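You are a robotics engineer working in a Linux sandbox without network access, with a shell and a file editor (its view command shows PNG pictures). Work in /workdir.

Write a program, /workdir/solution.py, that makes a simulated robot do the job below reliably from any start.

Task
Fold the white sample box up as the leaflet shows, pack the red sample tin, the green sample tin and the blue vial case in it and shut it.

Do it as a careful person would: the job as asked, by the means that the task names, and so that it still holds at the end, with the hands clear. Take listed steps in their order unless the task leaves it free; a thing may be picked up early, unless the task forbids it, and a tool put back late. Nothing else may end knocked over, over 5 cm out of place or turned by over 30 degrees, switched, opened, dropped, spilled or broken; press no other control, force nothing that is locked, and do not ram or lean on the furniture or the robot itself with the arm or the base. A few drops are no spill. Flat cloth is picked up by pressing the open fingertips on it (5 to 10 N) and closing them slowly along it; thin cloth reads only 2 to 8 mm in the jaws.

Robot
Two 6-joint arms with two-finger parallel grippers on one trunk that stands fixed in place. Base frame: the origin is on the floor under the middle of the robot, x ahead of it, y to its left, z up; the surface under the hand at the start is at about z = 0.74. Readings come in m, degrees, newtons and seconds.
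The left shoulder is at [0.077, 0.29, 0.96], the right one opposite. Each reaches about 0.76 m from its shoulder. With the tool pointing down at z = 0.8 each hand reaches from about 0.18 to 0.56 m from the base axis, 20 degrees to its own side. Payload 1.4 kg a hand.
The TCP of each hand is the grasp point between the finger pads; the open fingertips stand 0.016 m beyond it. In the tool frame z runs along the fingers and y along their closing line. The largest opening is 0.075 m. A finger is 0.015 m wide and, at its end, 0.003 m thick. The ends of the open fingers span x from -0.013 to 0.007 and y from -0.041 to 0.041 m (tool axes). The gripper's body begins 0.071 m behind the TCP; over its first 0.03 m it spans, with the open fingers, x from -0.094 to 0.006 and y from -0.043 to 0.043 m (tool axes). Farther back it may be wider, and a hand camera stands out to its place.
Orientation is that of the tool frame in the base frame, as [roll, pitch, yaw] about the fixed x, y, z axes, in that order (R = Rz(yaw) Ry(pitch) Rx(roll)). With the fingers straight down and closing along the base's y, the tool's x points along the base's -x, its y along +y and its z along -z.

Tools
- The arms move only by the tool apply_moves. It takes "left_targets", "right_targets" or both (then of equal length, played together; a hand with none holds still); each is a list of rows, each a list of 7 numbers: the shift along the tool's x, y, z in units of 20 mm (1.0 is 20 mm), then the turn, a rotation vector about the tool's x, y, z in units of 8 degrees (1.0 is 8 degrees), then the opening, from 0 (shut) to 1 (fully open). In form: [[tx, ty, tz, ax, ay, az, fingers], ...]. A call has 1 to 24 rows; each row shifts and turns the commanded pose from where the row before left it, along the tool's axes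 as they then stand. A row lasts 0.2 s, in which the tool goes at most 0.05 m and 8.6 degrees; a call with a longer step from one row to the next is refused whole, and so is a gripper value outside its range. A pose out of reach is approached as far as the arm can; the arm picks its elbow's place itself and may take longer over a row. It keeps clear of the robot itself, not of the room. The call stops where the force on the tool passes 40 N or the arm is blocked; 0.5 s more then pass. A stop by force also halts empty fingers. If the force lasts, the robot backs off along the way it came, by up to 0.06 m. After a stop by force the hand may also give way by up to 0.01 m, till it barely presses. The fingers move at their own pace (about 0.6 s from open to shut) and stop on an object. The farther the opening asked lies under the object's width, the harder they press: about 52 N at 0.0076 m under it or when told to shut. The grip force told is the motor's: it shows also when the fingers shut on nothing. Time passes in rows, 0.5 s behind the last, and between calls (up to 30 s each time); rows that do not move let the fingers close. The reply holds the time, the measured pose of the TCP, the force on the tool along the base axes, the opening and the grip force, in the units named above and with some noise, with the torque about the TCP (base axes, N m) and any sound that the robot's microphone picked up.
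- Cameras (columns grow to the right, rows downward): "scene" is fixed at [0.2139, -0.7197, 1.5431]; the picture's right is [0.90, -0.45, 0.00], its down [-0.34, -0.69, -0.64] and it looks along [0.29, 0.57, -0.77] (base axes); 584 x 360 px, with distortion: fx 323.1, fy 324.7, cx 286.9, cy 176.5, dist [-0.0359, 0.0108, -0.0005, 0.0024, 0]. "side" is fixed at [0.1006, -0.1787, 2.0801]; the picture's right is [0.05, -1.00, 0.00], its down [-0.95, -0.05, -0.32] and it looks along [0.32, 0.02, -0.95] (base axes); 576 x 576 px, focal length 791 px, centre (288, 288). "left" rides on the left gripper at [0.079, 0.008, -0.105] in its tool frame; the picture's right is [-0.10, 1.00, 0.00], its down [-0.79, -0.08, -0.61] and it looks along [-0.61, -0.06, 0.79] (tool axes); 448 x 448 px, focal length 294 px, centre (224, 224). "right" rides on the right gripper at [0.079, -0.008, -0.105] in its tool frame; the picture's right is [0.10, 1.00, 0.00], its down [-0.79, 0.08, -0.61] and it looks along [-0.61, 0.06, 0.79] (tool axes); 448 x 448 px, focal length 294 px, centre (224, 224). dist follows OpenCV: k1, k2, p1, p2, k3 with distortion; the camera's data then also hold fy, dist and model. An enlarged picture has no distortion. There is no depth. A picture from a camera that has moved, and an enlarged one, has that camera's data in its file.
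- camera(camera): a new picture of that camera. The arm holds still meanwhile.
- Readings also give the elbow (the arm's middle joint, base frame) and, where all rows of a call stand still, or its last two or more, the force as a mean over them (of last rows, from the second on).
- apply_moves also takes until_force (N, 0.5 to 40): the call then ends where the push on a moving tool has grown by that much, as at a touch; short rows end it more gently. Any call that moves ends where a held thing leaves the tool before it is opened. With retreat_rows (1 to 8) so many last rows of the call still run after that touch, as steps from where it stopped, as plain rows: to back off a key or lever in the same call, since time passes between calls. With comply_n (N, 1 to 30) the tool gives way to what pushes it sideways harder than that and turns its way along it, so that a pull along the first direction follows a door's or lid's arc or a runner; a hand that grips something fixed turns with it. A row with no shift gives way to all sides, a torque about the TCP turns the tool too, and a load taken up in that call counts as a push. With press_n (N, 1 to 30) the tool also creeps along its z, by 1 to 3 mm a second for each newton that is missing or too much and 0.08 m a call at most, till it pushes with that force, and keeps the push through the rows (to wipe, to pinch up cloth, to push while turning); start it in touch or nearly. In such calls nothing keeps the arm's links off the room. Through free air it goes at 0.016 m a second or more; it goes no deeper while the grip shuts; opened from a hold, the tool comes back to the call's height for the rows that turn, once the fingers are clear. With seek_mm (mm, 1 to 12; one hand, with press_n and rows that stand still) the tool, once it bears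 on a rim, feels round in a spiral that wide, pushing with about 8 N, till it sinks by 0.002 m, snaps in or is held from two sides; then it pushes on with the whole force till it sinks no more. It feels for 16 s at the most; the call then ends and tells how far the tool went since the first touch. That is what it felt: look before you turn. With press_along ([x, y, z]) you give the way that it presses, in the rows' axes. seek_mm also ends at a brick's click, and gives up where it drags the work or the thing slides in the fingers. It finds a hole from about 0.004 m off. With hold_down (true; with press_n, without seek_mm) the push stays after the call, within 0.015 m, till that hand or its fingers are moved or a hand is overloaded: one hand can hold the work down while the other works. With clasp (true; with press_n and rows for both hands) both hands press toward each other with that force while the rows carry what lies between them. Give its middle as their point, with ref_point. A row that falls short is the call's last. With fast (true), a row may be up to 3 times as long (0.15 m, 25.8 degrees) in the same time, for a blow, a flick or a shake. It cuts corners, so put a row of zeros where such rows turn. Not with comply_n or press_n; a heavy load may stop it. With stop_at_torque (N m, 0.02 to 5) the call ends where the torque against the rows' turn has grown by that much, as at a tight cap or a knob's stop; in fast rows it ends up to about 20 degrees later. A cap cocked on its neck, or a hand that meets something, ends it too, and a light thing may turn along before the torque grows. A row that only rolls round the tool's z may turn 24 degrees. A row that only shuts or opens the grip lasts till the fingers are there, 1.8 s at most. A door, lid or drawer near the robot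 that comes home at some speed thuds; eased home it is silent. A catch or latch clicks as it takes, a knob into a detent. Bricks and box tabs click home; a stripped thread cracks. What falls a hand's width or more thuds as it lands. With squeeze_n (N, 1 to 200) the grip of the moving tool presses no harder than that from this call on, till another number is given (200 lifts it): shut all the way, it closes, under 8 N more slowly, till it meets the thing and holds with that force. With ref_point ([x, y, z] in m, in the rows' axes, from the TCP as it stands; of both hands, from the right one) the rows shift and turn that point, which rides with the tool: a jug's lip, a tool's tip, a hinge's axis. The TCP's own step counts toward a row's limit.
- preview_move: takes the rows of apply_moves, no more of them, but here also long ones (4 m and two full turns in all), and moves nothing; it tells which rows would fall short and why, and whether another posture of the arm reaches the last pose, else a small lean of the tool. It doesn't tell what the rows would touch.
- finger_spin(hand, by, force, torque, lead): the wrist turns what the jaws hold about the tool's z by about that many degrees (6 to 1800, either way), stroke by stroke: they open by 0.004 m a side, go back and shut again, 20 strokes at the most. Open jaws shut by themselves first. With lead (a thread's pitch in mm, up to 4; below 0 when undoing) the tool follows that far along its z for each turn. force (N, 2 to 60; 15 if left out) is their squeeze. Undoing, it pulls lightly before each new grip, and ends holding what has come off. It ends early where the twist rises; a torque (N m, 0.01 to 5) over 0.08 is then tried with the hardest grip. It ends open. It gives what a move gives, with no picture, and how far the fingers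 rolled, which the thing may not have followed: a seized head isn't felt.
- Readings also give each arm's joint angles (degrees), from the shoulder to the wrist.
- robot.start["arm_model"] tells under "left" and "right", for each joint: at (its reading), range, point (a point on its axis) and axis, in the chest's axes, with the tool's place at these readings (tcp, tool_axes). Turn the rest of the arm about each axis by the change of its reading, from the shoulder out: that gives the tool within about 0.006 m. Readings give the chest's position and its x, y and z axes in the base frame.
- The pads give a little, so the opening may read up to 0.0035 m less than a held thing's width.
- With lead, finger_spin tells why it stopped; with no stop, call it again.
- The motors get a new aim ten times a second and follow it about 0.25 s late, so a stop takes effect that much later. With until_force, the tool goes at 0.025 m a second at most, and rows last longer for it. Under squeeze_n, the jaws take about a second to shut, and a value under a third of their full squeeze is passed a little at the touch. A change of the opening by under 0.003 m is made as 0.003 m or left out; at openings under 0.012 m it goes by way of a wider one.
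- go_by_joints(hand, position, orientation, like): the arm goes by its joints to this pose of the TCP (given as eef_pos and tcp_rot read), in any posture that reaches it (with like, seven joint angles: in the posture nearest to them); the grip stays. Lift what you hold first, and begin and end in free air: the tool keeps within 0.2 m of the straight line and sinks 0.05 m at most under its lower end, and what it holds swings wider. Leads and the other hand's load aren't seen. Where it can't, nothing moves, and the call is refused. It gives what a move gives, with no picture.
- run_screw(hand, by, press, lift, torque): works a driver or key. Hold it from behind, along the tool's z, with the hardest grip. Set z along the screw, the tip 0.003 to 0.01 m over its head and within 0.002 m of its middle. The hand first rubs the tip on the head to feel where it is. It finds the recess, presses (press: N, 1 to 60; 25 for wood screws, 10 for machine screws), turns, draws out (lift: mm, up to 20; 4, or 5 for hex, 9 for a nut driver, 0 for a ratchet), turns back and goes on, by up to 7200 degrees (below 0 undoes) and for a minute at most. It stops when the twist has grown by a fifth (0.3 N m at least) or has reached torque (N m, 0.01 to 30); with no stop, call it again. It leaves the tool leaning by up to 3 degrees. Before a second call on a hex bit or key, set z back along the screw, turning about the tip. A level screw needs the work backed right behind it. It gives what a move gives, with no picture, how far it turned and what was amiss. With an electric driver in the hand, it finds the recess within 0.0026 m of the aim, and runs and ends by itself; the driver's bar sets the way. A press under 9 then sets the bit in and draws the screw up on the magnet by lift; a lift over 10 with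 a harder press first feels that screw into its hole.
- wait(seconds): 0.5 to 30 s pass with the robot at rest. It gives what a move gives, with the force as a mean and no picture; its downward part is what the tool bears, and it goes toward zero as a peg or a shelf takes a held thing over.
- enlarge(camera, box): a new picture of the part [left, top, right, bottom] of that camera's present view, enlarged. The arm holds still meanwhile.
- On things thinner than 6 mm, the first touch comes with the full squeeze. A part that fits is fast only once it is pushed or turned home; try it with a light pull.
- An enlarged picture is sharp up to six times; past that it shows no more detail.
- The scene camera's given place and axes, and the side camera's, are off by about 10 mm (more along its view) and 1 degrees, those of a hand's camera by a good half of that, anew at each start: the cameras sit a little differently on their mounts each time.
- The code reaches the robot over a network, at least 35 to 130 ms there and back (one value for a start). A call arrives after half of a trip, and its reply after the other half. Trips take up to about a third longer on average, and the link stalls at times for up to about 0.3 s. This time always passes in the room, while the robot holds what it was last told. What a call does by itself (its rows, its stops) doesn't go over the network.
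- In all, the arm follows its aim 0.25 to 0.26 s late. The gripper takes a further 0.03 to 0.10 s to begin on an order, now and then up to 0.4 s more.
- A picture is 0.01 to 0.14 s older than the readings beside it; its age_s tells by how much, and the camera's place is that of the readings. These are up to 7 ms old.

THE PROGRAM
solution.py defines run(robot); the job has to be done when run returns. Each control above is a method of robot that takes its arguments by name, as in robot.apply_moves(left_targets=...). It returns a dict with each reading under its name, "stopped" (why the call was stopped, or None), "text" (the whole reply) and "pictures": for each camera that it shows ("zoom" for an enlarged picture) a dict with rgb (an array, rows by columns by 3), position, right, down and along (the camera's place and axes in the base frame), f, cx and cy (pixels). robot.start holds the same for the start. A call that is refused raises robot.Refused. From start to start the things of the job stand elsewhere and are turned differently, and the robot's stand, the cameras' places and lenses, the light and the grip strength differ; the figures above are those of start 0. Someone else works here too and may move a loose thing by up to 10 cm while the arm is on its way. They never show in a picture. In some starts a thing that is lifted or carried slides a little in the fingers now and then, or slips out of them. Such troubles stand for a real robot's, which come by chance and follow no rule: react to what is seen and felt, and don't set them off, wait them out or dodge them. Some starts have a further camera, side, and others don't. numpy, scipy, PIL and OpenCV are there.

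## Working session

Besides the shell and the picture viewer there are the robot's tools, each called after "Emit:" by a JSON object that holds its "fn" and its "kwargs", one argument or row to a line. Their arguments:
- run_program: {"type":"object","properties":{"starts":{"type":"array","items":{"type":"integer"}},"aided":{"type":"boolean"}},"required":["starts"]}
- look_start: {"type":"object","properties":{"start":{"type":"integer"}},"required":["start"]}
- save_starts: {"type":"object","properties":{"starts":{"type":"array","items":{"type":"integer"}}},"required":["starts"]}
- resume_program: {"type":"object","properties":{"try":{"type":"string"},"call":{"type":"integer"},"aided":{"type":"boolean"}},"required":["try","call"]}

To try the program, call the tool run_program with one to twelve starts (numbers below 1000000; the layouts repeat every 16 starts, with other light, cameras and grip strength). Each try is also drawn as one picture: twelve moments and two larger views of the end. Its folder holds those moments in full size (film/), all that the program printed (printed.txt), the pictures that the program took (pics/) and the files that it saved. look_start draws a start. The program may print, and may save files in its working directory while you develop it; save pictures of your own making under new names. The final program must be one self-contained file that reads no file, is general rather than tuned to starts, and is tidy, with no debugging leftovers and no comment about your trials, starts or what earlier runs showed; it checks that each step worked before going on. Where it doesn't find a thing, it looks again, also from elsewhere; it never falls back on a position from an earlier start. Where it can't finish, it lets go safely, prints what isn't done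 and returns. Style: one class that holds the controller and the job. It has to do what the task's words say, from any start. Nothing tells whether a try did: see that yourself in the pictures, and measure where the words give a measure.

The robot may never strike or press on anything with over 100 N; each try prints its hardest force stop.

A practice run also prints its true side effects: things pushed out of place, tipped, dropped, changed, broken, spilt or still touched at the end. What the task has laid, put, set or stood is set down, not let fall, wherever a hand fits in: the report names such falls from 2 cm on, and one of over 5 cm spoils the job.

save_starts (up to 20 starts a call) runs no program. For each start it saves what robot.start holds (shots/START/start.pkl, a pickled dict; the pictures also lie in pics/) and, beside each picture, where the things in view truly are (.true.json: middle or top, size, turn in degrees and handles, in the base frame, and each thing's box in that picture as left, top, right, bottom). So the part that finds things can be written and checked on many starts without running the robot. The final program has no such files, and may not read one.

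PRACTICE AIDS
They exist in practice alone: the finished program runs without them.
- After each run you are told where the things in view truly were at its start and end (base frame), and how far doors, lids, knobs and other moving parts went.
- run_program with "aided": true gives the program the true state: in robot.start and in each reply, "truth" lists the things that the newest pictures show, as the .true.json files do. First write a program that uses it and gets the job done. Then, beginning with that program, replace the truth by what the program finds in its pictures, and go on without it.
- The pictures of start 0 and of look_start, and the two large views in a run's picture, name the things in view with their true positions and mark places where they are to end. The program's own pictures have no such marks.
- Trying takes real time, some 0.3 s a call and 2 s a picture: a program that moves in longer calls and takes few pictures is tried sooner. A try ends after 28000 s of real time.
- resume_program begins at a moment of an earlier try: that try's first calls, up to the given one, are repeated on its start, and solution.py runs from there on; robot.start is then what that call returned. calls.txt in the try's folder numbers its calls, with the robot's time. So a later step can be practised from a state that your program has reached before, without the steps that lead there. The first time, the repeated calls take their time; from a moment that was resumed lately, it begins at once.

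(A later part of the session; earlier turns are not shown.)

View /workdir/runs/092_start205/film.png

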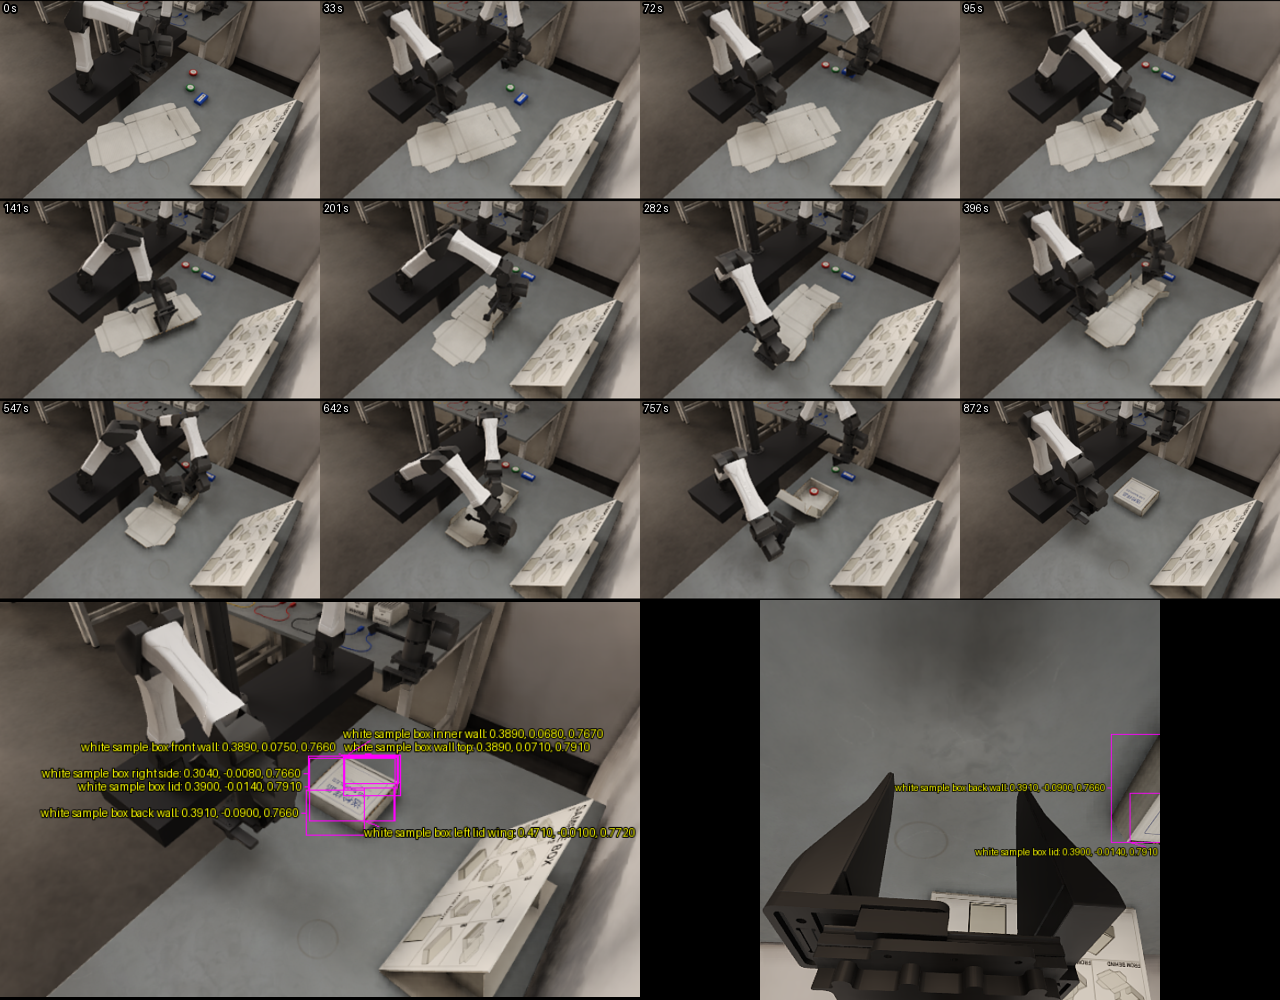

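```bash
cd /workdir; cp solution.py old/final092.py; ls runs/092_start205 runs/092_start205/film; cat src/f_items.py
```

```text
runs/092_start205:
calls.txt
film
film.png
pics
printed.txt
solution.py

runs/092_start205/film:
00_0s.png
01_33s.png
02_72s.png
03_95s.png
04_141s.png
05_201s.png
06_282s.png
07_396s.png
08_547s.png
09_642s.png
10_757s.png
11_872s.png

    # ------------------------------------------------------------ the items

    def note_items(self, view, turn, eye):
        """Notes where the items lie that a picture shows; turn and eye are its camera's in the base frame."""
        seen = {}
        for name in ITEMS:
            found = find_item(view, name, turn, eye - self.mean[2] * UP)
            if found and 200 < found.place[0] < 750 and -450 < found.place[1] < 430:
                seen[name] = found
                old = self.items.get(name)
                if old is None or found.misfit < 3 or norm(found.place - old.place) > 60:
                    self.items[name] = found
        self.trace(LEFT, seen)
        return seen

    def see_items(self):
        view, q = self.snap(LEFT)
        return self.note_items(view, *self.camera_pose(LEFT, q))

    def seek(self, names):
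        """Looks for items from one place after another, and lastly with the fixed cameras."""
        for name in names:
            self.items.pop(name, None)
        for vantage in VANTAGES:
            self.travel(LEFT, *self.to_box(vantage, tool(0, 10)), FULL_OPENING)
            self.see_items()
            if all(name in self.items and self.items[name].misfit < 3 for name in names):
                return True
        for view in self.fixed_views():
            if any(name not in self.items for name in names):
                self.note_items(view, view.turn, view.eye)
        return all(name in self.items for name in names)

    def review(self):
        """Looks where the items lie now, since they may have been moved."""
        self.park(RIGHT)
        self.lift_off(LEFT)
        return self.seek(list(ITEMS))

    def item_place(self, name):
        """Where an item lies in the box's frame, and its outline there."""
        found = self.items[name]
        place, turn = self.to_box(vec(*found.place[:2], self.mean[2]), rz(found.yaw))
        return place, place[:2] + ITEMS[name].outline @ turn[:2, :2].T

    def in_box(self, name):
        return self.folds['front'] > 60 and (np.abs(self.item_place(name)[0][:2]) < 80).all()

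    def packed(self, name):
        """Whether an item lies flat on the box's floor, clear of where the wings and the flap come down."""
        outline, found = self.item_place(name)[1], self.items[name]
        return (np.abs(outline + (0, 2)) < (72, 64)).all() and found.misfit < 3 and found.place[2] < 11

    def clearance(self, name, points):
        """How far points in the box's frame stay from the other items."""
        outlines = [self.item_place(other)[1].astype(np.float32) for other in self.items if other != name]
        return min((-cv2.pointPolygonTest(outline, tuple(map(float, point[:2])), True)
                    for outline in outlines for point in points), default=99)

    def grasp_for(self, name):
        """The best place, turn and opening for taking an item from straight above; None if it is too far for that."""
        item, place, best = ITEMS[name], self.item_place(name)[0], (-np.inf, None)
        if item.outline is RIM:
            yaws = np.arange(-90, 91, 15)
        else:
            yaws = (self.items[name].yaw - self.mean[3]) % 180 + vec(0, -180)
        for yaw in yaws:
            for opening in (FULL_OPENING, item.width + 12):
                fingers = np.array([place + rz(yaw) @ vec(x, side * (opening / 2 + y), 0)
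                                    for side in (1, -1) for x in (-7, 20) for y in (0, 9)])
                room = self.clearance(name, fingers)
                if self.in_box(name):
                    room = min(room, (vec(85, 75) - 10 - np.abs(fingers[:, :2])).min())
                merit = min(room, 8) + opening / 30 - abs(yaw + self.mean[3]) / 60
                if merit > best[0] and self.leeway(LEFT, (place, tool(yaw)), (place + 70 * UP, tool(yaw))) > 3:
                    best = merit, (place + (1 + CARD * self.in_box(name)) * UP, tool(yaw), opening)
        return best[1]

    def touch_for(self, name):
        """The place, turn and opening for setting the fingertips on the top of an item, however far it lies."""
        place, way = self.item_place(name)[0] + ITEM_HEIGHT * UP, self.items[name].place[:2] - SHOULDER
        toward = np.degrees(np.arctan2(way[1], way[0])) - self.mean[3]
        turns = [tool(toward + 75, lean, toward) for lean in range(10, 61, 5)]
        reached = (turn for turn in turns if self.leeway(LEFT, (place, turn), (place + 65 * UP, turn)) > 5)
        return place, next(reached, turns[-1]), 0

    def hover(self, name):
        """Brings the open hand over an item and looks, till the item lies where it was believed to."""
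        for _ in range(5):
            if name not in self.items and not self.seek([name]):
                break
            before = self.items[name]
            place, turn, _ = self.grasp_for(name) or self.touch_for(name)
            self.travel(LEFT, place + 65 * UP, turn, FULL_OPENING)
            found = self.see_items().get(name)
            if found is None:
                del self.items[name]
                continue
            self.items[name] = found
            turned = 0 if ITEMS[name].outline is RIM else abs((found.yaw - before.yaw + 90) % 180 - 90)
            if norm((found.place - before.place)[:2]) < (22 if found.misfit < 3 else 6) and turned < 25:
                return
        raise Mishap(f'the {name} is not found')

    def waiting_spot(self, name, poses, sliding=False):
        """A spot (base frame) within reach that is clear of the other items and of the box at these poses."""
        start, (radius, reach) = self.items[name].place[:2], (25, 460) if ITEMS[name].outline is RIM else (40, 420)

        def merit(spot):
            way = np.linspace(start, spot, 12)[1:] if sliding else spot[None]
            room = self.clearance(name, self.to_box(flat(way, TABLE), DOWN)[0]) - radius
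            cost = norm(spot - start) / 60 if sliding else spot[0] / 60 - spot[1] / 30
            return 3 * min(room - 22, 0) + 3 * min(self.room_left(spot, poses) - radius, 0) - cost

        return max((vec(x, y) for x in np.arange(max(self.edge + 14 + radius, 280), 600, 8)
                    for y in range(WAITING_ROW, 120, -15) if norm(vec(x, y) - SHOULDER) < reach), key=merit)

    def room_left(self, point, poses):
        """How far a point (base frame) stays from the room that the box takes up at these poses."""
        room = ROOM if self.folds['front'] < 60 else np.minimum(ROOM, np.float32((180, 130)))
        return min(-cv2.pointPolygonTest(room, tuple(map(float, (point - pose[:2]) @ rz(pose[2])[:2, :2])), True)
                   for pose in poses)

    def draw_near(self, name, poses):
        """Slides an item that is too far to be grasped to a waiting spot, under the shut fingertips."""
        place, turn, _ = self.touch_for(name)
        spot = self.waiting_spot(name, poses, sliding=True)
        goal = self.to_box(vec(*spot, self.mean[2] + ITEM_HEIGHT), DOWN)[0]
        along = (goal - place) / norm(goal - place)
        # The farther out, the softer the arm.
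        force = 10 * min(510 / norm(self.items[name].place[:2] - SHOULDER), 1) ** 2
        self.move({LEFT: [(place + 40 * UP, turn, 0), place + 20 * UP, *landing(place, push(z=-force))]}, step=12)
        self.trace(LEFT, 'on item')
        if self.tip(LEFT)[0][2] > 7:
            self.move({LEFT: [(None, None, None, push(*(.4 * force * along[:2]), -force)), goal]}, step=14, rest=1)
            self.trace(LEFT, 'drawn')
            reached = self.tip(LEFT)[0]
            self.move({LEFT: [(vec(*reached[:2], ITEM_HEIGHT), None, None, push(z=-4))]})
            self.items[name].place = self.to_base(reached, DOWN)[0] * (1, 1, 0)
        self.lift_off(LEFT)

    def pick(self, name):
        """Takes the item under the open hand and lifts it just clear of the others."""
        place, turn, opening = self.grasp_for(name)
        self.move({LEFT: [(place + 45 * UP, turn, opening), place + 25 * UP, *landing(place, push(z=-3))]},
                  step=12, rest=1)
        self.clench(LEFT, 0, 40)
        self.trace(LEFT, 'picked')
        if not self.has(name):
            self.move({LEFT: [(None, None, opening), (), ()]}, squeeze_n=200)
            self.lift_off(LEFT)
            return False
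        self.held, self.taken_from = name, (place, turn)
        self.move({LEFT: [(None, None, None, push()), place + 28 * UP]}, step=12)
        return True

    def has(self, name):
        return abs(self.width(LEFT) - ITEMS[name].width + 1) < 6 and self.grip(LEFT) > 10

    def set_down(self, place, turn):
        """Lowers the held item till it stands, lets go of it and raises the hand; False if it has slipped out."""
        name, kept = self.held, self.has(self.held)
        if kept:
            self.move({LEFT: [(place + 26 * UP, turn), place + 16 * UP, *landing(place, push(z=-3))]}, step=10, rest=1)
            self.trace(LEFT, 'set down')
            kept = self.has(name)
        self.held = None
        place, turn = self.aim(LEFT)[:2]
        self.move({LEFT: [(None, None, ITEMS[name].width + 9, push()), (), (), place + 14 * UP, place + 32 * UP,
                          (vec(*place[:2], 72), None)]}, step=14, squeeze_n=200)
        self.move({LEFT: [(None, None, FULL_OPENING)]}, rest=2)
        self.items[name].place = self.to_base(place, turn)[0] * (1, 1, 0)
        if name not in self.see_items():
            del self.items[name]
        return kept

    def clear_away(self, name, poses):
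        """Sees to it that an item lies out of the way of the box at these poses."""
        def clear():
            return min(self.room_left(point, poses) for point in self.items[name].place[:2]
                       + ITEMS[name].outline @ rz(self.items[name].yaw)[:2, :2].T) > 0

        if name in self.items and clear():
            return True
        self.hover(name)
        if clear():
            return True
        if self.grasp_for(name) is None:
            self.draw_near(name, poses)
            self.hover(name)
        elif self.pick(name):
            goal, turn = self.to_box(vec(*self.waiting_spot(name, poses), self.mean[2] + 1), DOWN)
            self.move({LEFT: [(goal + 28 * UP, turn)]}, rest=1)
            self.set_down(goal, turn)
        return name in self.items and clear()

    def pack(self, name):
        """Sets an item down on its spot in the box."""
        item = ITEMS[name]
        self.hover(name)
        if self.packed(name) and norm(self.item_place(name)[0][:2] - item.spot) < 12:
            return True
        if self.grasp_for(name) is None:
            self.draw_near(name, [self.mean[[0, 1, 3]]])
            self.hover(name)
        if self.grasp_for(name) is None or not self.pick(name):
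            return False
        start, spot = self.aim(LEFT)[0], vec(*item.spot, CARD + 1)
        turn, halfway = tool(item.yaw), tool((item.yaw + rotvec(self.aim(LEFT)[1] @ DOWN)[2]) / 2)
        before = vec(spot[0], 145, 28) if start[1] > 145 else start
        self.move({LEFT: [(before, halfway), vec(*before[:2], 61), (vec(*spot[:2], 61), turn)]}, rest=2)
        if self.has(name):
            fit, arm = self.look(LEFT), self.arms[LEFT]
            if not fit.good:    # more of the box shows from over its front wall
                self.loosen_box(10, 3)
                fit = self.approach(LEFT, vec(0, 60, 85), turn, 0)
                self.move({LEFT: [vec(*spot[:2], 61)]}, rest=1)
            found = find_item(fit.view, name, DOWN @ arm.mount.turn, DOWN @ (arm.eye - TIP))
            self.trace(LEFT, {name: found})
            if found and found.misfit < 3:
                spot = spot - turn @ DOWN @ vec(np.clip(found.place[0], -15, 15), 0, 0)
            self.move({LEFT: [vec(*spot[:2], 58)]})
        kept = self.set_down(spot, turn)
        self.loosen_box(4, 1.5)
        return kept and name in self.items and self.packed(name)

    def check_contents(self):
        """Sees that all items lie in the box, and packs anew any that doesn't."""
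        seen = self.see_items()
        unseen = [name for name in ITEMS if name not in seen]
        if unseen and not self.seek(unseen):
            return False
        return all(self.in_box(name) or self.pack(name) for name in ITEMS)
```

Emit:
{"fn": "run_program", "kwargs": {
  "starts": [206,207,208,209,210,211,212,213,214,215]
}}

```text
start 206: the program ran to its end; ended at 859 s after 422 calls; force stops 1, the hardest at 40 N; side effects: none; picture: runs/093_start206/film.png
truly, at the start (base frame, m): white sample box middle [0.449, -0.041, 0.741], turned 159.0 degrees; red sample tin middle [0.385, 0.234, 0.75], turned 1.0 degrees; white sample box inside top [0.448, -0.042, 0.743], turned 159.0 degrees; green sample tin middle [0.458, 0.22, 0.75], turned 84.0 degrees; blue vial case middle [0.55, 0.235, 0.75], turned -29.0 degrees; white sample box right back ear middle [0.307, -0.1, 0.741], turned to 0.0 degrees (shut 90.0, open 0.0); white sample box right side middle [0.345, -0.001, 0.741], turned to 0.0 degrees (shut 90.0, open 0.0); white sample box back wall middle [0.411, -0.14, 0.741], turned to -0.0 degrees (shut 90.0, open 0.0); white sample box right lid wing middle [0.279, -0.201, 0.741], turned to 0.0 degrees (shut 90.0, open 0.0); white sample box right front ear middle [0.383, 0.099, 0.741], turned to -0.0 degrees (shut 90.0, open 0.0); white sample box lid middle [0.374, -0.234, 0.741], turned to 0.0 degrees (shut 90.0, open 0.0); white sample box front wall middle [0.487, 0.059, 0.741], turned to -0.0 degrees (shut 90.0, open 0.0); white sample box left back ear middle [0.514, -0.179, 0.741], turned to 0.0 degrees (shut 90.0, open 0.0); white sample box inner wall middle [0.506, 0.11, 0.741], turned to 0.0 degrees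 (shut 90.0, open 0.0); white sample box wall top middle [0.497, 0.085, 0.741], turned to -0.0 degrees (shut 90.0, open 0.0); white sample box left side middle [0.552, -0.08, 0.741], turned to 0.0 degrees (shut 90.0, open 0.0)
truly, at the end (base frame, m): white sample box middle [0.391, -0.01, 0.741], turned 180.0 degrees; red sample tin middle [0.359, 0.022, 0.753], turned -89.0 degrees; green sample tin middle [0.36, -0.035, 0.753], turned 10.0 degrees; blue vial case middle [0.423, 0.004, 0.753], turned -90.0 degrees; white sample box wall top middle [0.391, 0.069, 0.791], turned to 89.0 degrees (shut 90.0, open 0.0); white sample box right front ear middle [0.334, 0.069, 0.766], turned to 89.6 degrees (shut 90.0, open 0.0); white sample box front wall middle [0.391, 0.072, 0.766], turned to 89.4 degrees (shut 90.0, open 0.0); white sample box inner wall middle [0.391, 0.065, 0.766], turned to 90.2 degrees (shut 90.0, open 0.0); white sample box lid flap middle [0.391, 0.06, 0.773], turned to 87.7 degrees (shut 90.0, open 0.0); white sample box right back ear middle [0.331, -0.088, 0.766], turned to 89.6 degrees (shut 90.0, open 0.0); white sample box back wall middle [0.39, -0.092, 0.766], turned to 87.4 degrees (shut 90.0, open 0.0); white sample box left front ear middle [0.448, 0.068, 0.766], turned to 89.6 degrees (shut 90.0, open 0.0); white sample box left back ear middle [0.449, -0.089, 0.766], turned to 89.4 degrees (shut 90.0, open 0.0); white sample box right side middle [0.304, -0.009, 0.766], turned to 90.6 degrees (shut 90.0, open 0.0); white sample box right lid wing middle [0.31, -0.013, 0.773], turned to 95.2 degrees (shut 90.0, open 0.0); white sample box lid middle [0.391, -0.017, 0.792], turned to 91.8 degrees (shut 90.0, open 0.0)
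truly, parts that move: white sample box right back ear turns from 90 (shut) to 0 (open) degrees: 0 at the start, -74.4 to 160.6 on the way, 89.6 at the end; white sample box right side turns from 90 (shut) to 0 (open) degrees: 0 at the start, 0 to 159.7 on the way, 90.6 at the end; white sample box back wall turns from 90 (shut) to 0 (open) degrees: -0 at the start, -1.2 to 90.6 on the way, 87.4 at the end; white sample box right lid wing turns from 90 (shut) to 0 (open) degrees: 0 at the start, 0 to 164.5 on the way, 95.2 at the end; white sample box right front ear turns from 90 (shut) to 0 (open) degrees: -0 at the start, -74.5 to 153.1 on the way, 89.6 at the end; white sample box lid turns from 90 (shut) to 0 (open) degrees: 0 at the start, -0.2 to 91.8 on the way, 91.8 at the end; white sample box front wall turns from 90 (shut) to 0 (open) degrees: -0 at the start, -0.3 to 90.7 on the way, 89.4 at the end; white sample box left back ear turns from 90 (shut) to 0 (open) degrees: 0 at the start, -78.8 to 158.2 on the way, 89.4 at the end
The box is folded, packed and shut.

start 207: the program ran to its end; ended at 781 s after 382 calls; force stops 1, the hardest at 40 N; side effects: none; picture: runs/093_start207/film.png
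truly, at the start (base frame, m): white sample box middle [0.353, -0.045, 0.741], turned -172.0 degrees; red sample tin middle [0.588, 0.24, 0.75], turned 145.0 degrees; white sample box inside top [0.353, -0.047, 0.743], turned -172.0 degrees; green sample tin middle [0.267, 0.242, 0.75], turned -108.0 degrees; blue vial case middle [0.358, 0.295, 0.75], turned -3.0 degrees; white sample box right side middle [0.243, -0.061, 0.741], turned to 0.0 degrees (shut 90.0, open 0.0); white sample box right front ear middle [0.228, 0.045, 0.741], turned to -0.0 degrees (shut 90.0, open 0.0); white sample box right back ear middle [0.258, -0.166, 0.741], turned to 0.0 degrees (shut 90.0, open 0.0); white sample box front wall middle [0.338, 0.06, 0.741], turned to -0.0 degrees (shut 90.0, open 0.0); white sample box back wall middle [0.368, -0.15, 0.741], turned to -0.0 degrees (shut 90.0, open 0.0); white sample box wall top middle [0.334, 0.088, 0.741], turned to -0.0 degrees (shut 90.0, open 0.0); white sample box inner wall middle [0.33, 0.115, 0.741], turned to 0.0 degrees (shut 90.0, open 0.0); white sample box left side middle [0.463, -0.029, 0.741], turned to 0.0 degrees (shut 90.0, open 0.0); white sample box right lid wing middle [0.283, -0.268, 0.741], turned to 0.0 degrees (shut 90.0, open 0.0); white sample box left front ear middle [0.447, 0.077, 0.741], turned to -0.0 degrees (shut 90.0, open 0.0); white sample box left back ear middle [0.478, -0.134, 0.741], turned to 0.0 degrees (shut 90.0, open 0.0)
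truly, at the end (base frame, m): white sample box middle [0.399, -0.007, 0.741], turned 180.0 degrees; red sample tin middle [0.369, 0.023, 0.753], turned 54.0 degrees; white sample box inside top [0.399, -0.009, 0.743], turned 180.0 degrees; green sample tin middle [0.37, -0.033, 0.753], turned 172.0 degrees; blue vial case middle [0.433, 0.004, 0.753], turned -89.0 degrees; white sample box wall top middle [0.399, 0.072, 0.791], turned to 86.9 degrees (shut 90.0, open 0.0); white sample box right back ear middle [0.34, -0.085, 0.766], turned to 89.5 degrees (shut 90.0, open 0.0); white sample box back wall middle [0.398, -0.09, 0.766], turned to 87.4 degrees (shut 90.0, open 0.0); white sample box front wall middle [0.399, 0.075, 0.766], turned to 89.4 degrees (shut 90.0, open 0.0); white sample box inner wall middle [0.399, 0.068, 0.767], turned to 92.3 degrees (shut 90.0, open 0.0); white sample box lid flap middle [0.399, 0.063, 0.771], turned to 87.4 degrees (shut 90.0, open 0.0); white sample box left back ear middle [0.457, -0.086, 0.766], turned to 89.4 degrees (shut 90.0, open 0.0); white sample box left front ear middle [0.456, 0.071, 0.766], turned to 89.6 degrees (shut 90.0, open 0.0); white sample box lid middle [0.399, -0.014, 0.791], turned to 92.2 degrees (shut 90.0, open 0.0); white sample box right side middle [0.312, -0.007, 0.766], turned to 90.5 degrees (shut 90.0, open 0.0); white sample box right lid wing middle [0.319, -0.011, 0.772], turned to 96.8 degrees (shut 90.0, open 0.0)
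truly, parts that move: white sample box right side turns from 90 (shut) to 0 (open) degrees: 0 at the start, 0 to 159.3 on the way, 90.5 at the end; white sample box right front ear turns from 90 (shut) to 0 (open) degrees: -0 at the start, -73 to 154.3 on the way, 89.6 at the end; white sample box right back ear turns from 90 (shut) to 0 (open) degrees: 0 at the start, -73 to 159.2 on the way, 89.5 at the end; white sample box front wall turns from 90 (shut) to 0 (open) degrees: -0 at the start, -0.5 to 90.7 on the way, 89.4 at the end; white sample box back wall turns from 90 (shut) to 0 (open) degrees: -0 at the start, -1.1 to 90.6 on the way, 87.4 at the end; white sample box wall top turns from 90 (shut) to 0 (open) degrees: -0 at the start, -0.6 to 88.7 on the way, 86.9 at the end; white sample box inner wall turns from 90 (shut) to 0 (open) degrees: 0 at the start, 0 to 137.7 on the way, 92.3 at the end; white sample box left side turns from 90 (shut) to 0 (open) degrees: 0 at the start, 0 to 160.6 on the way, 90 at the end
The box is folded, packed and shut.

start 208: the program ran to its end; ended at 880 s after 430 calls; force stops 1, the hardest at 40 N; side effects: none; picture: runs/093_start208/film.png
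truly, at the start (base frame, m): white sample box middle [0.515, -0.199, 0.741], turned 166.0 degrees; red sample tin middle [0.554, 0.121, 0.75], turned 42.0 degrees; white sample box inside top [0.515, -0.201, 0.743], turned 166.0 degrees; green sample tin middle [0.47, 0.084, 0.75], turned 9.0 degrees; blue vial case middle [0.654, 0.147, 0.75], turned -45.0 degrees; white sample box right side middle [0.407, -0.172, 0.741], turned to 0.0 degrees (shut 90.0, open 0.0); white sample box right back ear middle [0.382, -0.274, 0.741], turned to 0.0 degrees (shut 90.0, open 0.0); white sample box right front ear middle [0.434, -0.068, 0.741], turned to -0.0 degrees (shut 90.0, open 0.0); white sample box back wall middle [0.489, -0.302, 0.741], turned to -0.0 degrees (shut 90.0, open 0.0); white sample box right lid wing middle [0.366, -0.378, 0.741], turned to 0.0 degrees (shut 90.0, open 0.0); white sample box front wall middle [0.541, -0.096, 0.741], turned to -0.0 degrees (shut 90.0, open 0.0); white sample box wall top middle [0.548, -0.069, 0.741], turned to -0.0 degrees (shut 90.0, open 0.0); white sample box inner wall middle [0.555, -0.042, 0.741], turned to 0.0 degrees (shut 90.0, open 0.0); white sample box lid middle [0.464, -0.4, 0.741], turned to 0.0 degrees (shut 90.0, open 0.0); white sample box left side middle [0.623, -0.226, 0.741], turned to 0.0 degrees (shut 90.0, open 0.0); white sample box left back ear middle [0.597, -0.329, 0.741], turned to 0.0 degrees (shut 90.0, open 0.0)
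truly, at the end (base frame, m): white sample box middle [0.403, -0.011, 0.741], turned 180.0 degrees; red sample tin middle [0.369, 0.014, 0.753], turned -55.0 degrees; green sample tin middle [0.371, -0.037, 0.753], turned -84.0 degrees; blue vial case middle [0.433, 0.003, 0.753], turned -89.0 degrees; white sample box wall top middle [0.403, 0.067, 0.791], turned to 88.9 degrees (shut 90.0, open 0.0); white sample box front wall middle [0.403, 0.07, 0.766], turned to 89.4 degrees (shut 90.0, open 0.0); white sample box right back ear middle [0.344, -0.09, 0.766], turned to 89.5 degrees (shut 90.0, open 0.0); white sample box back wall middle [0.402, -0.094, 0.766], turned to 87.3 degrees (shut 90.0, open 0.0); white sample box lid flap middle [0.403, 0.059, 0.774], turned to 88.2 degrees (shut 90.0, open 0.0); white sample box inner wall middle [0.403, 0.063, 0.766], turned to 90.3 degrees (shut 90.0, open 0.0); white sample box left front ear middle [0.46, 0.067, 0.766], turned to 89.6 degrees (shut 90.0, open 0.0); white sample box left back ear middle [0.461, -0.09, 0.766], turned to 89.4 degrees (shut 90.0, open 0.0); white sample box right side middle [0.316, -0.011, 0.766], turned to 90.4 degrees (shut 90.0, open 0.0); white sample box right lid wing middle [0.323, -0.015, 0.774], turned to 95.3 degrees (shut 90.0, open 0.0); white sample box lid middle [0.403, -0.019, 0.792], turned to 91.2 degrees (shut 90.0, open 0.0); white sample box left lid wing middle [0.483, -0.015, 0.774], turned to 96.5 degrees (shut 90.0, open 0.0)
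truly, parts that move: white sample box right side turns from 90 (shut) to 0 (open) degrees: 0 at the start, 0 to 159.7 on the way, 90.4 at the end; white sample box right back ear turns from 90 (shut) to 0 (open) degrees: 0 at the start, -74.2 to 159.7 on the way, 89.5 at the end; white sample box right front ear turns from 90 (shut) to 0 (open) degrees: -0 at the start, -74.3 to 154.2 on the way, 89.6 at the end; white sample box back wall turns from 90 (shut) to 0 (open) degrees: -0 at the start, -1 to 90.6 on the way, 87.3 at the end; white sample box right lid wing turns from 90 (shut) to 0 (open) degrees: 0 at the start, 0 to 164.5 on the way, 95.3 at the end; white sample box front wall turns from 90 (shut) to 0 (open) degrees: -0 at the start, -0.4 to 90.7 on the way, 89.4 at the end; white sample box wall top turns from 90 (shut) to 0 (open) degrees: -0 at the start, -0.6 to 90.5 on the way, 88.9 at the end; white sample box inner wall turns from 90 (shut) to 0 (open) degrees: 0 at the start, -0.1 to 138.2 on the way, 90.3 at the end
The box is folded, packed and shut.

start 209: the program ran to its end; ended at 806 s after 385 calls; force stops 0; side effects: none; picture: runs/093_start209/film.png
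truly, at the start (base frame, m): white sample box middle [0.413, -0.06, 0.741], turned -168.0 degrees; red sample tin middle [0.609, 0.261, 0.75], turned -163.0 degrees; white sample box inside top [0.413, -0.062, 0.743], turned -168.0 degrees; green sample tin middle [0.442, 0.226, 0.75], turned -116.0 degrees; blue vial case middle [0.313, 0.186, 0.75], turned -86.0 degrees; white sample box right side middle [0.304, -0.084, 0.741], turned to 0.0 degrees (shut 90.0, open 0.0); white sample box right front ear middle [0.281, 0.021, 0.741], turned to -0.0 degrees (shut 90.0, open 0.0); white sample box right back ear middle [0.327, -0.187, 0.741], turned to 0.0 degrees (shut 90.0, open 0.0); white sample box front wall middle [0.39, 0.044, 0.741], turned to -0.0 degrees (shut 90.0, open 0.0); white sample box wall top middle [0.384, 0.071, 0.741], turned to -0.0 degrees (shut 90.0, open 0.0); white sample box inner wall middle [0.378, 0.098, 0.741], turned to 0.0 degrees (shut 90.0, open 0.0); white sample box back wall middle [0.435, -0.164, 0.741], turned to -0.0 degrees (shut 90.0, open 0.0); white sample box right lid wing middle [0.359, -0.287, 0.741], turned to 0.0 degrees (shut 90.0, open 0.0); white sample box left side middle [0.521, -0.036, 0.741], turned to 0.0 degrees (shut 90.0, open 0.0); white sample box left front ear middle [0.498, 0.069, 0.741], turned to -0.0 degrees (shut 90.0, open 0.0); white sample box lid middle [0.457, -0.263, 0.741], turned to 0.0 degrees (shut 90.0, open 0.0)
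truly, at the end (base frame, m): white sample box middle [0.403, -0.004, 0.741], turned -180.0 degrees; red sample tin middle [0.37, 0.029, 0.753], turned 106.0 degrees; white sample box inside top [0.403, -0.006, 0.743], turned -180.0 degrees; green sample tin middle [0.373, -0.028, 0.753], turned 163.0 degrees; blue vial case middle [0.436, 0.01, 0.753], turned -89.0 degrees; white sample box wall top middle [0.402, 0.074, 0.791], turned to 87.8 degrees (shut 90.0, open 0.0); white sample box right front ear middle [0.346, 0.074, 0.766], turned to 89.6 degrees (shut 90.0, open 0.0); white sample box front wall middle [0.402, 0.078, 0.766], turned to 89.4 degrees (shut 90.0, open 0.0); white sample box inner wall middle [0.402, 0.071, 0.767], turned to 91.4 degrees (shut 90.0, open 0.0); white sample box lid flap middle [0.402, 0.066, 0.774], turned to 88.0 degrees (shut 90.0, open 0.0); white sample box right back ear middle [0.344, -0.083, 0.766], turned to 89.5 degrees (shut 90.0, open 0.0); white sample box back wall middle [0.403, -0.087, 0.766], turned to 87.3 degrees (shut 90.0, open 0.0); white sample box left front ear middle [0.46, 0.074, 0.766], turned to 89.6 degrees (shut 90.0, open 0.0); white sample box left back ear middle [0.462, -0.082, 0.766], turned to 89.4 degrees (shut 90.0, open 0.0); white sample box right side middle [0.316, -0.004, 0.766], turned to 90.8 degrees (shut 90.0, open 0.0); white sample box right lid wing middle [0.322, -0.008, 0.773], turned to 95.1 degrees (shut 90.0, open 0.0)
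truly, parts that move: white sample box right side turns from 90 (shut) to 0 (open) degrees: 0 at the start, 0 to 159.6 on the way, 90.8 at the end; white sample box right front ear turns from 90 (shut) to 0 (open) degrees: -0 at the start, -74.2 to 154.2 on the way, 89.6 at the end; white sample box right back ear turns from 90 (shut) to 0 (open) degrees: 0 at the start, -74.2 to 159.9 on the way, 89.5 at the end; white sample box front wall turns from 90 (shut) to 0 (open) degrees: -0 at the start, -0.3 to 90.7 on the way, 89.4 at the end; white sample box wall top turns from 90 (shut) to 0 (open) degrees: -0 at the start, -0.7 to 88.2 on the way, 87.8 at the end; white sample box inner wall turns from 90 (shut) to 0 (open) degrees: 0 at the start, -0.1 to 135.5 on the way, 91.4 at the end; white sample box back wall turns from 90 (shut) to 0 (open) degrees: -0 at the start, -1.2 to 90.5 on the way, 87.3 at the end; white sample box right lid wing turns from 90 (shut) to 0 (open) degrees: 0 at the start, 0 to 164 on the way, 95.1 at the end
The box is folded, packed and shut.

start 210: the program ran to its end; ended at 949 s after 438 calls; force stops 0; side effects: none; picture: runs/093_start210/film.png
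truly, at the start (base frame, m): white sample box middle [0.46, -0.203, 0.741], turned -164.0 degrees; red sample tin middle [0.646, 0.112, 0.75], turned 94.0 degrees; white sample box inside top [0.461, -0.204, 0.743], turned -164.0 degrees; green sample tin middle [0.484, 0.089, 0.75], turned -5.0 degrees; blue vial case middle [0.637, -0.03, 0.75], turned 124.0 degrees; white sample box right front ear middle [0.324, -0.13, 0.741], turned to -0.0 degrees (shut 90.0, open 0.0); white sample box right side middle [0.353, -0.233, 0.741], turned to 0.0 degrees (shut 90.0, open 0.0); white sample box front wall middle [0.431, -0.1, 0.741], turned to -0.0 degrees (shut 90.0, open 0.0); white sample box wall top middle [0.423, -0.074, 0.741], turned to -0.0 degrees (shut 90.0, open 0.0); white sample box inner wall middle [0.416, -0.047, 0.741], turned to 0.0 degrees (shut 90.0, open 0.0); white sample box right back ear middle [0.382, -0.335, 0.741], turned to 0.0 degrees (shut 90.0, open 0.0); white sample box back wall middle [0.489, -0.305, 0.741], turned to -0.0 degrees (shut 90.0, open 0.0); white sample box left front ear middle [0.537, -0.069, 0.741], turned to -0.0 degrees (shut 90.0, open 0.0); white sample box left side middle [0.567, -0.172, 0.741], turned to 0.0 degrees (shut 90.0, open 0.0); white sample box right lid wing middle [0.421, -0.433, 0.741], turned to 0.0 degrees (shut 90.0, open 0.0); white sample box lid middle [0.517, -0.402, 0.741], turned to 0.0 degrees (shut 90.0, open 0.0)
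truly, at the end (base frame, m): white sample box middle [0.401, -0.019, 0.741], turned 180.0 degrees; red sample tin middle [0.37, 0.012, 0.753], turned -12.0 degrees; white sample box inside top [0.401, -0.02, 0.743], turned 180.0 degrees; green sample tin middle [0.374, -0.045, 0.753], turned -87.0 degrees; blue vial case middle [0.436, -0.005, 0.753], turned 90.0 degrees; white sample box wall top middle [0.402, 0.06, 0.791], turned to 88.8 degrees (shut 90.0, open 0.0); white sample box right front ear middle [0.345, 0.06, 0.766], turned to 89.6 degrees (shut 90.0, open 0.0); white sample box front wall middle [0.402, 0.063, 0.766], turned to 89.4 degrees (shut 90.0, open 0.0); white sample box inner wall middle [0.402, 0.056, 0.767], turned to 90.4 degrees (shut 90.0, open 0.0); white sample box lid flap middle [0.402, 0.052, 0.771], turned to 87.4 degrees (shut 90.0, open 0.0); white sample box right back ear middle [0.342, -0.097, 0.766], turned to 89.6 degrees (shut 90.0, open 0.0); white sample box back wall middle [0.401, -0.101, 0.766], turned to 87.4 degrees (shut 90.0, open 0.0); white sample box left front ear middle [0.459, 0.059, 0.766], turned to 89.6 degrees (shut 90.0, open 0.0); white sample box left back ear middle [0.459, -0.097, 0.766], turned to 89.5 degrees (shut 90.0, open 0.0); white sample box right side middle [0.315, -0.018, 0.766], turned to 90.9 degrees (shut 90.0, open 0.0); white sample box right lid wing middle [0.321, -0.022, 0.772], turned to 95.2 degrees (shut 90.0, open 0.0)
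truly, parts that move: white sample box right front ear turns from 90 (shut) to 0 (open) degrees: -0 at the start, -74.9 to 154.1 on the way, 89.6 at the end; white sample box right side turns from 90 (shut) to 0 (open) degrees: 0 at the start, 0 to 159.8 on the way, 90.9 at the end; white sample box front wall turns from 90 (shut) to 0 (open) degrees: -0 at the start, -0.5 to 90.7 on the way, 89.4 at the end; white sample box wall top turns from 90 (shut) to 0 (open) degrees: -0 at the start, -0.5 to 89.5 on the way, 88.8 at the end; white sample box inner wall turns from 90 (shut) to 0 (open) degrees: 0 at the start, -0.1 to 138.2 on the way, 90.4 at the end; white sample box right back ear turns from 90 (shut) to 0 (open) degrees: 0 at the start, -74.8 to 160.6 on the way, 89.6 at the end; white sample box back wall turns from 90 (shut) to 0 (open) degrees: -0 at the start, -3.3 to 90.6 on the way, 87.4 at the end; white sample box left front ear turns from 90 (shut) to 0 (open) degrees: -0 at the start, -75.4 to 150 on the way, 89.6 at the end
The box is folded, packed and shut.

start 211: the program ran to its end; ended at 833 s after 401 calls; force stops 0; side effects: none; picture: runs/093_start211/film.png
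truly, at the start (base frame, m): white sample box middle [0.458, -0.235, 0.741], turned 169.0 degrees; red sample tin middle [0.377, 0.067, 0.75], turned 139.0 degrees; white sample box inside top [0.458, -0.237, 0.743], turned 169.0 degrees; green sample tin middle [0.39, 0.223, 0.75], turned 59.0 degrees; blue vial case middle [0.557, 0.104, 0.75], turned 110.0 degrees; white sample box right side middle [0.349, -0.214, 0.741], turned to 0.0 degrees (shut 90.0, open 0.0); white sample box right front ear middle [0.37, -0.109, 0.741], turned to -0.0 degrees (shut 90.0, open 0.0); white sample box right back ear middle [0.33, -0.318, 0.741], turned to 0.0 degrees (shut 90.0, open 0.0); white sample box front wall middle [0.478, -0.131, 0.741], turned to -0.0 degrees (shut 90.0, open 0.0); white sample box wall top middle [0.484, -0.103, 0.741], turned to -0.0 degrees (shut 90.0, open 0.0); white sample box inner wall middle [0.489, -0.077, 0.741], turned to 0.0 degrees (shut 90.0, open 0.0); white sample box back wall middle [0.438, -0.34, 0.741], turned to -0.0 degrees (shut 90.0, open 0.0); white sample box right lid wing middle [0.32, -0.423, 0.741], turned to 0.0 degrees (shut 90.0, open 0.0); white sample box left side middle [0.568, -0.256, 0.741], turned to 0.0 degrees (shut 90.0, open 0.0); white sample box left front ear middle [0.588, -0.151, 0.741], turned to -0.0 degrees (shut 90.0, open 0.0); white sample box lid middle [0.419, -0.439, 0.741], turned to 0.0 degrees (shut 90.0, open 0.0)
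truly, at the end (base frame, m): white sample box middle [0.392, -0.002, 0.741], turned -179.0 degrees; red sample tin middle [0.361, 0.027, 0.753], turned 45.0 degrees; white sample box inside top [0.392, -0.004, 0.743], turned -179.0 degrees; green sample tin middle [0.362, -0.029, 0.753], turned -22.0 degrees; blue vial case middle [0.426, 0.01, 0.753], turned 91.0 degrees; white sample box right front ear middle [0.334, 0.076, 0.766], turned to 89.6 degrees (shut 90.0, open 0.0); white sample box wall top middle [0.391, 0.076, 0.791], turned to 88.3 degrees (shut 90.0, open 0.0); white sample box right back ear middle [0.334, -0.081, 0.766], turned to 89.5 degrees (shut 90.0, open 0.0); white sample box back wall middle [0.393, -0.085, 0.766], turned to 87.4 degrees (shut 90.0, open 0.0); white sample box front wall middle [0.391, 0.08, 0.766], turned to 89.4 degrees (shut 90.0, open 0.0); white sample box inner wall middle [0.391, 0.073, 0.767], turned to 90.9 degrees (shut 90.0, open 0.0); white sample box lid flap middle [0.391, 0.068, 0.771], turned to 87.4 degrees (shut 90.0, open 0.0); white sample box left back ear middle [0.452, -0.08, 0.766], turned to 89.4 degrees (shut 90.0, open 0.0); white sample box left front ear middle [0.448, 0.077, 0.766], turned to 89.6 degrees (shut 90.0, open 0.0); white sample box lid middle [0.392, -0.009, 0.791], turned to 92.2 degrees (shut 90.0, open 0.0); white sample box right side middle [0.305, -0.003, 0.766], turned to 90.4 degrees (shut 90.0, open 0.0)
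truly, parts that move: white sample box right side turns from 90 (shut) to 0 (open) degrees: 0 at the start, 0 to 159.6 on the way, 90.4 at the end; white sample box right front ear turns from 90 (shut) to 0 (open) degrees: -0 at the start, -74.2 to 153.6 on the way, 89.6 at the end; white sample box right back ear turns from 90 (shut) to 0 (open) degrees: 0 at the start, -74.1 to 159.3 on the way, 89.5 at the end; white sample box front wall turns from 90 (shut) to 0 (open) degrees: -0 at the start, -0.3 to 90.7 on the way, 89.4 at the end; white sample box wall top turns from 90 (shut) to 0 (open) degrees: -0 at the start, -0.8 to 89 on the way, 88.3 at the end; white sample box inner wall turns from 90 (shut) to 0 (open) degrees: 0 at the start, -0.1 to 137.6 on the way, 90.9 at the end; white sample box back wall turns from 90 (shut) to 0 (open) degrees: -0 at the start, -1.1 to 90.6 on the way, 87.4 at the end; white sample box right lid wing turns from 90 (shut) to 0 (open) degrees: 0 at the start, 0 to 165.1 on the way, 95.7 at the end
The box is folded, packed and shut.

start 212: the program ran to its end; ended at 1055 s after 496 calls; force stops 0; side effects: none; picture: runs/093_start212/film.png
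truly, at the start (base frame, m): white sample box middle [0.446, -0.243, 0.741], turned -157.0 degrees; red sample tin middle [0.398, 0.11, 0.75], turned -48.0 degrees; white sample box inside top [0.446, -0.244, 0.743], turned -157.0 degrees; green sample tin middle [0.448, 0.02, 0.75], turned 75.0 degrees; blue vial case middle [0.649, 0.095, 0.75], turned 64.0 degrees; white sample box right front ear middle [0.301, -0.187, 0.741], turned to -0.0 degrees (shut 90.0, open 0.0); white sample box front wall middle [0.404, -0.145, 0.741], turned to -0.0 degrees (shut 90.0, open 0.0); white sample box right side middle [0.343, -0.286, 0.741], turned to 0.0 degrees (shut 90.0, open 0.0); white sample box wall top middle [0.393, -0.119, 0.741], turned to -0.0 degrees (shut 90.0, open 0.0); white sample box inner wall middle [0.382, -0.094, 0.741], turned to 0.0 degrees (shut 90.0, open 0.0); white sample box right back ear middle [0.385, -0.383, 0.741], turned to 0.0 degrees (shut 90.0, open 0.0); white sample box left front ear middle [0.506, -0.1, 0.741], turned to -0.0 degrees (shut 90.0, open 0.0); white sample box back wall middle [0.487, -0.34, 0.741], turned to -0.0 degrees (shut 90.0, open 0.0); white sample box left side middle [0.548, -0.199, 0.741], turned to 0.0 degrees (shut 90.0, open 0.0); white sample box left back ear middle [0.589, -0.296, 0.741], turned to 0.0 degrees (shut 90.0, open 0.0); white sample box right lid wing middle [0.435, -0.476, 0.741], turned to 0.0 degrees (shut 90.0, open 0.0)
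truly, at the end (base frame, m): white sample box middle [0.382, -0.083, 0.741], turned -176.0 degrees; red sample tin middle [0.347, -0.051, 0.753], turned -134.0 degrees; white sample box inside top [0.382, -0.085, 0.743], turned -176.0 degrees; green sample tin middle [0.355, -0.11, 0.753], turned 7.0 degrees; blue vial case middle [0.417, -0.069, 0.753], turned -83.0 degrees; white sample box right back ear middle [0.329, -0.166, 0.766], turned to 89.4 degrees (shut 90.0, open 0.0); white sample box back wall middle [0.388, -0.166, 0.766], turned to 87.5 degrees (shut 90.0, open 0.0); white sample box left back ear middle [0.447, -0.157, 0.766], turned to 89.4 degrees (shut 90.0, open 0.0); white sample box lid middle [0.382, -0.09, 0.791], turned to 92.5 degrees (shut 90.0, open 0.0); white sample box right lid wing middle [0.302, -0.093, 0.772], turned to 95.2 degrees (shut 90.0, open 0.0); white sample box right side middle [0.295, -0.09, 0.766], turned to 89.2 degrees (shut 90.0, open 0.0); white sample box left lid wing middle [0.462, -0.081, 0.772], turned to 96.7 degrees (shut 90.0, open 0.0); white sample box left side middle [0.468, -0.077, 0.766], turned to 89.2 degrees (shut 90.0, open 0.0); white sample box wall top middle [0.376, -0.005, 0.791], turned to 88.7 degrees (shut 90.0, open 0.0); white sample box front wall middle [0.375, -0.002, 0.766], turned to 89.4 degrees (shut 90.0, open 0.0); white sample box right front ear middle [0.318, -0.01, 0.766], turned to 89.6 degrees (shut 90.0, open 0.0)
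truly, parts that move: white sample box right front ear turns from 90 (shut) to 0 (open) degrees: -0 at the start, -73.8 to 154 on the way, 89.6 at the end; white sample box front wall turns from 90 (shut) to 0 (open) degrees: -0 at the start, -0.8 to 90.6 on the way, 89.4 at the end; white sample box right side turns from 90 (shut) to 0 (open) degrees: 0 at the start, 0 to 159.5 on the way, 89.2 at the end; white sample box wall top turns from 90 (shut) to 0 (open) degrees: -0 at the start, -0.8 to 89.8 on the way, 88.7 at the end; white sample box inner wall turns from 90 (shut) to 0 (open) degrees: 0 at the start, 0 to 123.5 on the way, 90.4 at the end; white sample box right back ear turns from 90 (shut) to 0 (open) degrees: 0 at the start, -73.7 to 160.3 on the way, 89.4 at the end; white sample box left front ear turns from 90 (shut) to 0 (open) degrees: -0 at the start, -76.6 to 139.8 on the way, 89.6 at the end; white sample box back wall turns from 90 (shut) to 0 (open) degrees: -0 at the start, -1.3 to 90.6 on the way, 87.5 at the end
The box is folded, packed and shut.

start 213: the program ran to its end; ended at 900 s after 436 calls; force stops 1, the hardest at 40 N; side effects: none; picture: runs/093_start213/film.png
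truly, at the start (base frame, m): white sample box middle [0.492, -0.259, 0.741], turned -179.0 degrees; red sample tin middle [0.477, -0.009, 0.75], turned 140.0 degrees; white sample box inside top [0.493, -0.261, 0.743], turned -179.0 degrees; green sample tin middle [0.501, 0.12, 0.75], turned 150.0 degrees; blue vial case middle [0.597, 0.014, 0.75], turned -170.0 degrees; white sample box right front ear middle [0.38, -0.153, 0.741], turned to -0.0 degrees (shut 90.0, open 0.0); white sample box right side middle [0.381, -0.261, 0.741], turned to 0.0 degrees (shut 90.0, open 0.0); white sample box inner wall middle [0.491, -0.098, 0.741], turned to 0.0 degrees (shut 90.0, open 0.0); white sample box front wall middle [0.491, -0.153, 0.741], turned to -0.0 degrees (shut 90.0, open 0.0); white sample box right back ear middle [0.383, -0.366, 0.741], turned to 0.0 degrees (shut 90.0, open 0.0); white sample box wall top middle [0.491, -0.125, 0.741], turned to -0.0 degrees (shut 90.0, open 0.0); white sample box back wall middle [0.494, -0.366, 0.741], turned to -0.0 degrees (shut 90.0, open 0.0); white sample box right lid wing middle [0.394, -0.471, 0.741], turned to 0.0 degrees (shut 90.0, open 0.0); white sample box left front ear middle [0.602, -0.151, 0.741], turned to -0.0 degrees (shut 90.0, open 0.0); white sample box left side middle [0.604, -0.258, 0.741], turned to 0.0 degrees (shut 90.0, open 0.0); white sample box lid middle [0.495, -0.467, 0.741], turned to 0.0 degrees (shut 90.0, open 0.0)
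truly, at the end (base frame, m): white sample box middle [0.387, 0.008, 0.741], turned 180.0 degrees; red sample tin middle [0.354, 0.039, 0.753], turned -10.0 degrees; white sample box inside top [0.387, 0.006, 0.743], turned 180.0 degrees; green sample tin middle [0.354, -0.018, 0.753], turned 55.0 degrees; blue vial case middle [0.419, 0.021, 0.753], turned 91.0 degrees; white sample box wall top middle [0.387, 0.087, 0.791], turned to 88.6 degrees (shut 90.0, open 0.0); white sample box front wall middle [0.387, 0.09, 0.766], turned to 89.4 degrees (shut 90.0, open 0.0); white sample box lid flap middle [0.387, 0.078, 0.774], turned to 88.2 degrees (shut 90.0, open 0.0); white sample box inner wall middle [0.387, 0.083, 0.767], turned to 90.5 degrees (shut 90.0, open 0.0); white sample box left front ear middle [0.444, 0.086, 0.766], turned to 89.6 degrees (shut 90.0, open 0.0); white sample box right back ear middle [0.327, -0.07, 0.766], turned to 89.5 degrees (shut 90.0, open 0.0); white sample box back wall middle [0.386, -0.075, 0.766], turned to 87.3 degrees (shut 90.0, open 0.0); white sample box left back ear middle [0.445, -0.071, 0.766], turned to 89.5 degrees (shut 90.0, open 0.0); white sample box right lid wing middle [0.306, 0.005, 0.774], turned to 94.4 degrees (shut 90.0, open 0.0); white sample box right side middle [0.3, 0.009, 0.766], turned to 89.1 degrees (shut 90.0, open 0.0); white sample box lid middle [0.387, 0.001, 0.792], turned to 91.2 degrees (shut 90.0, open 0.0)
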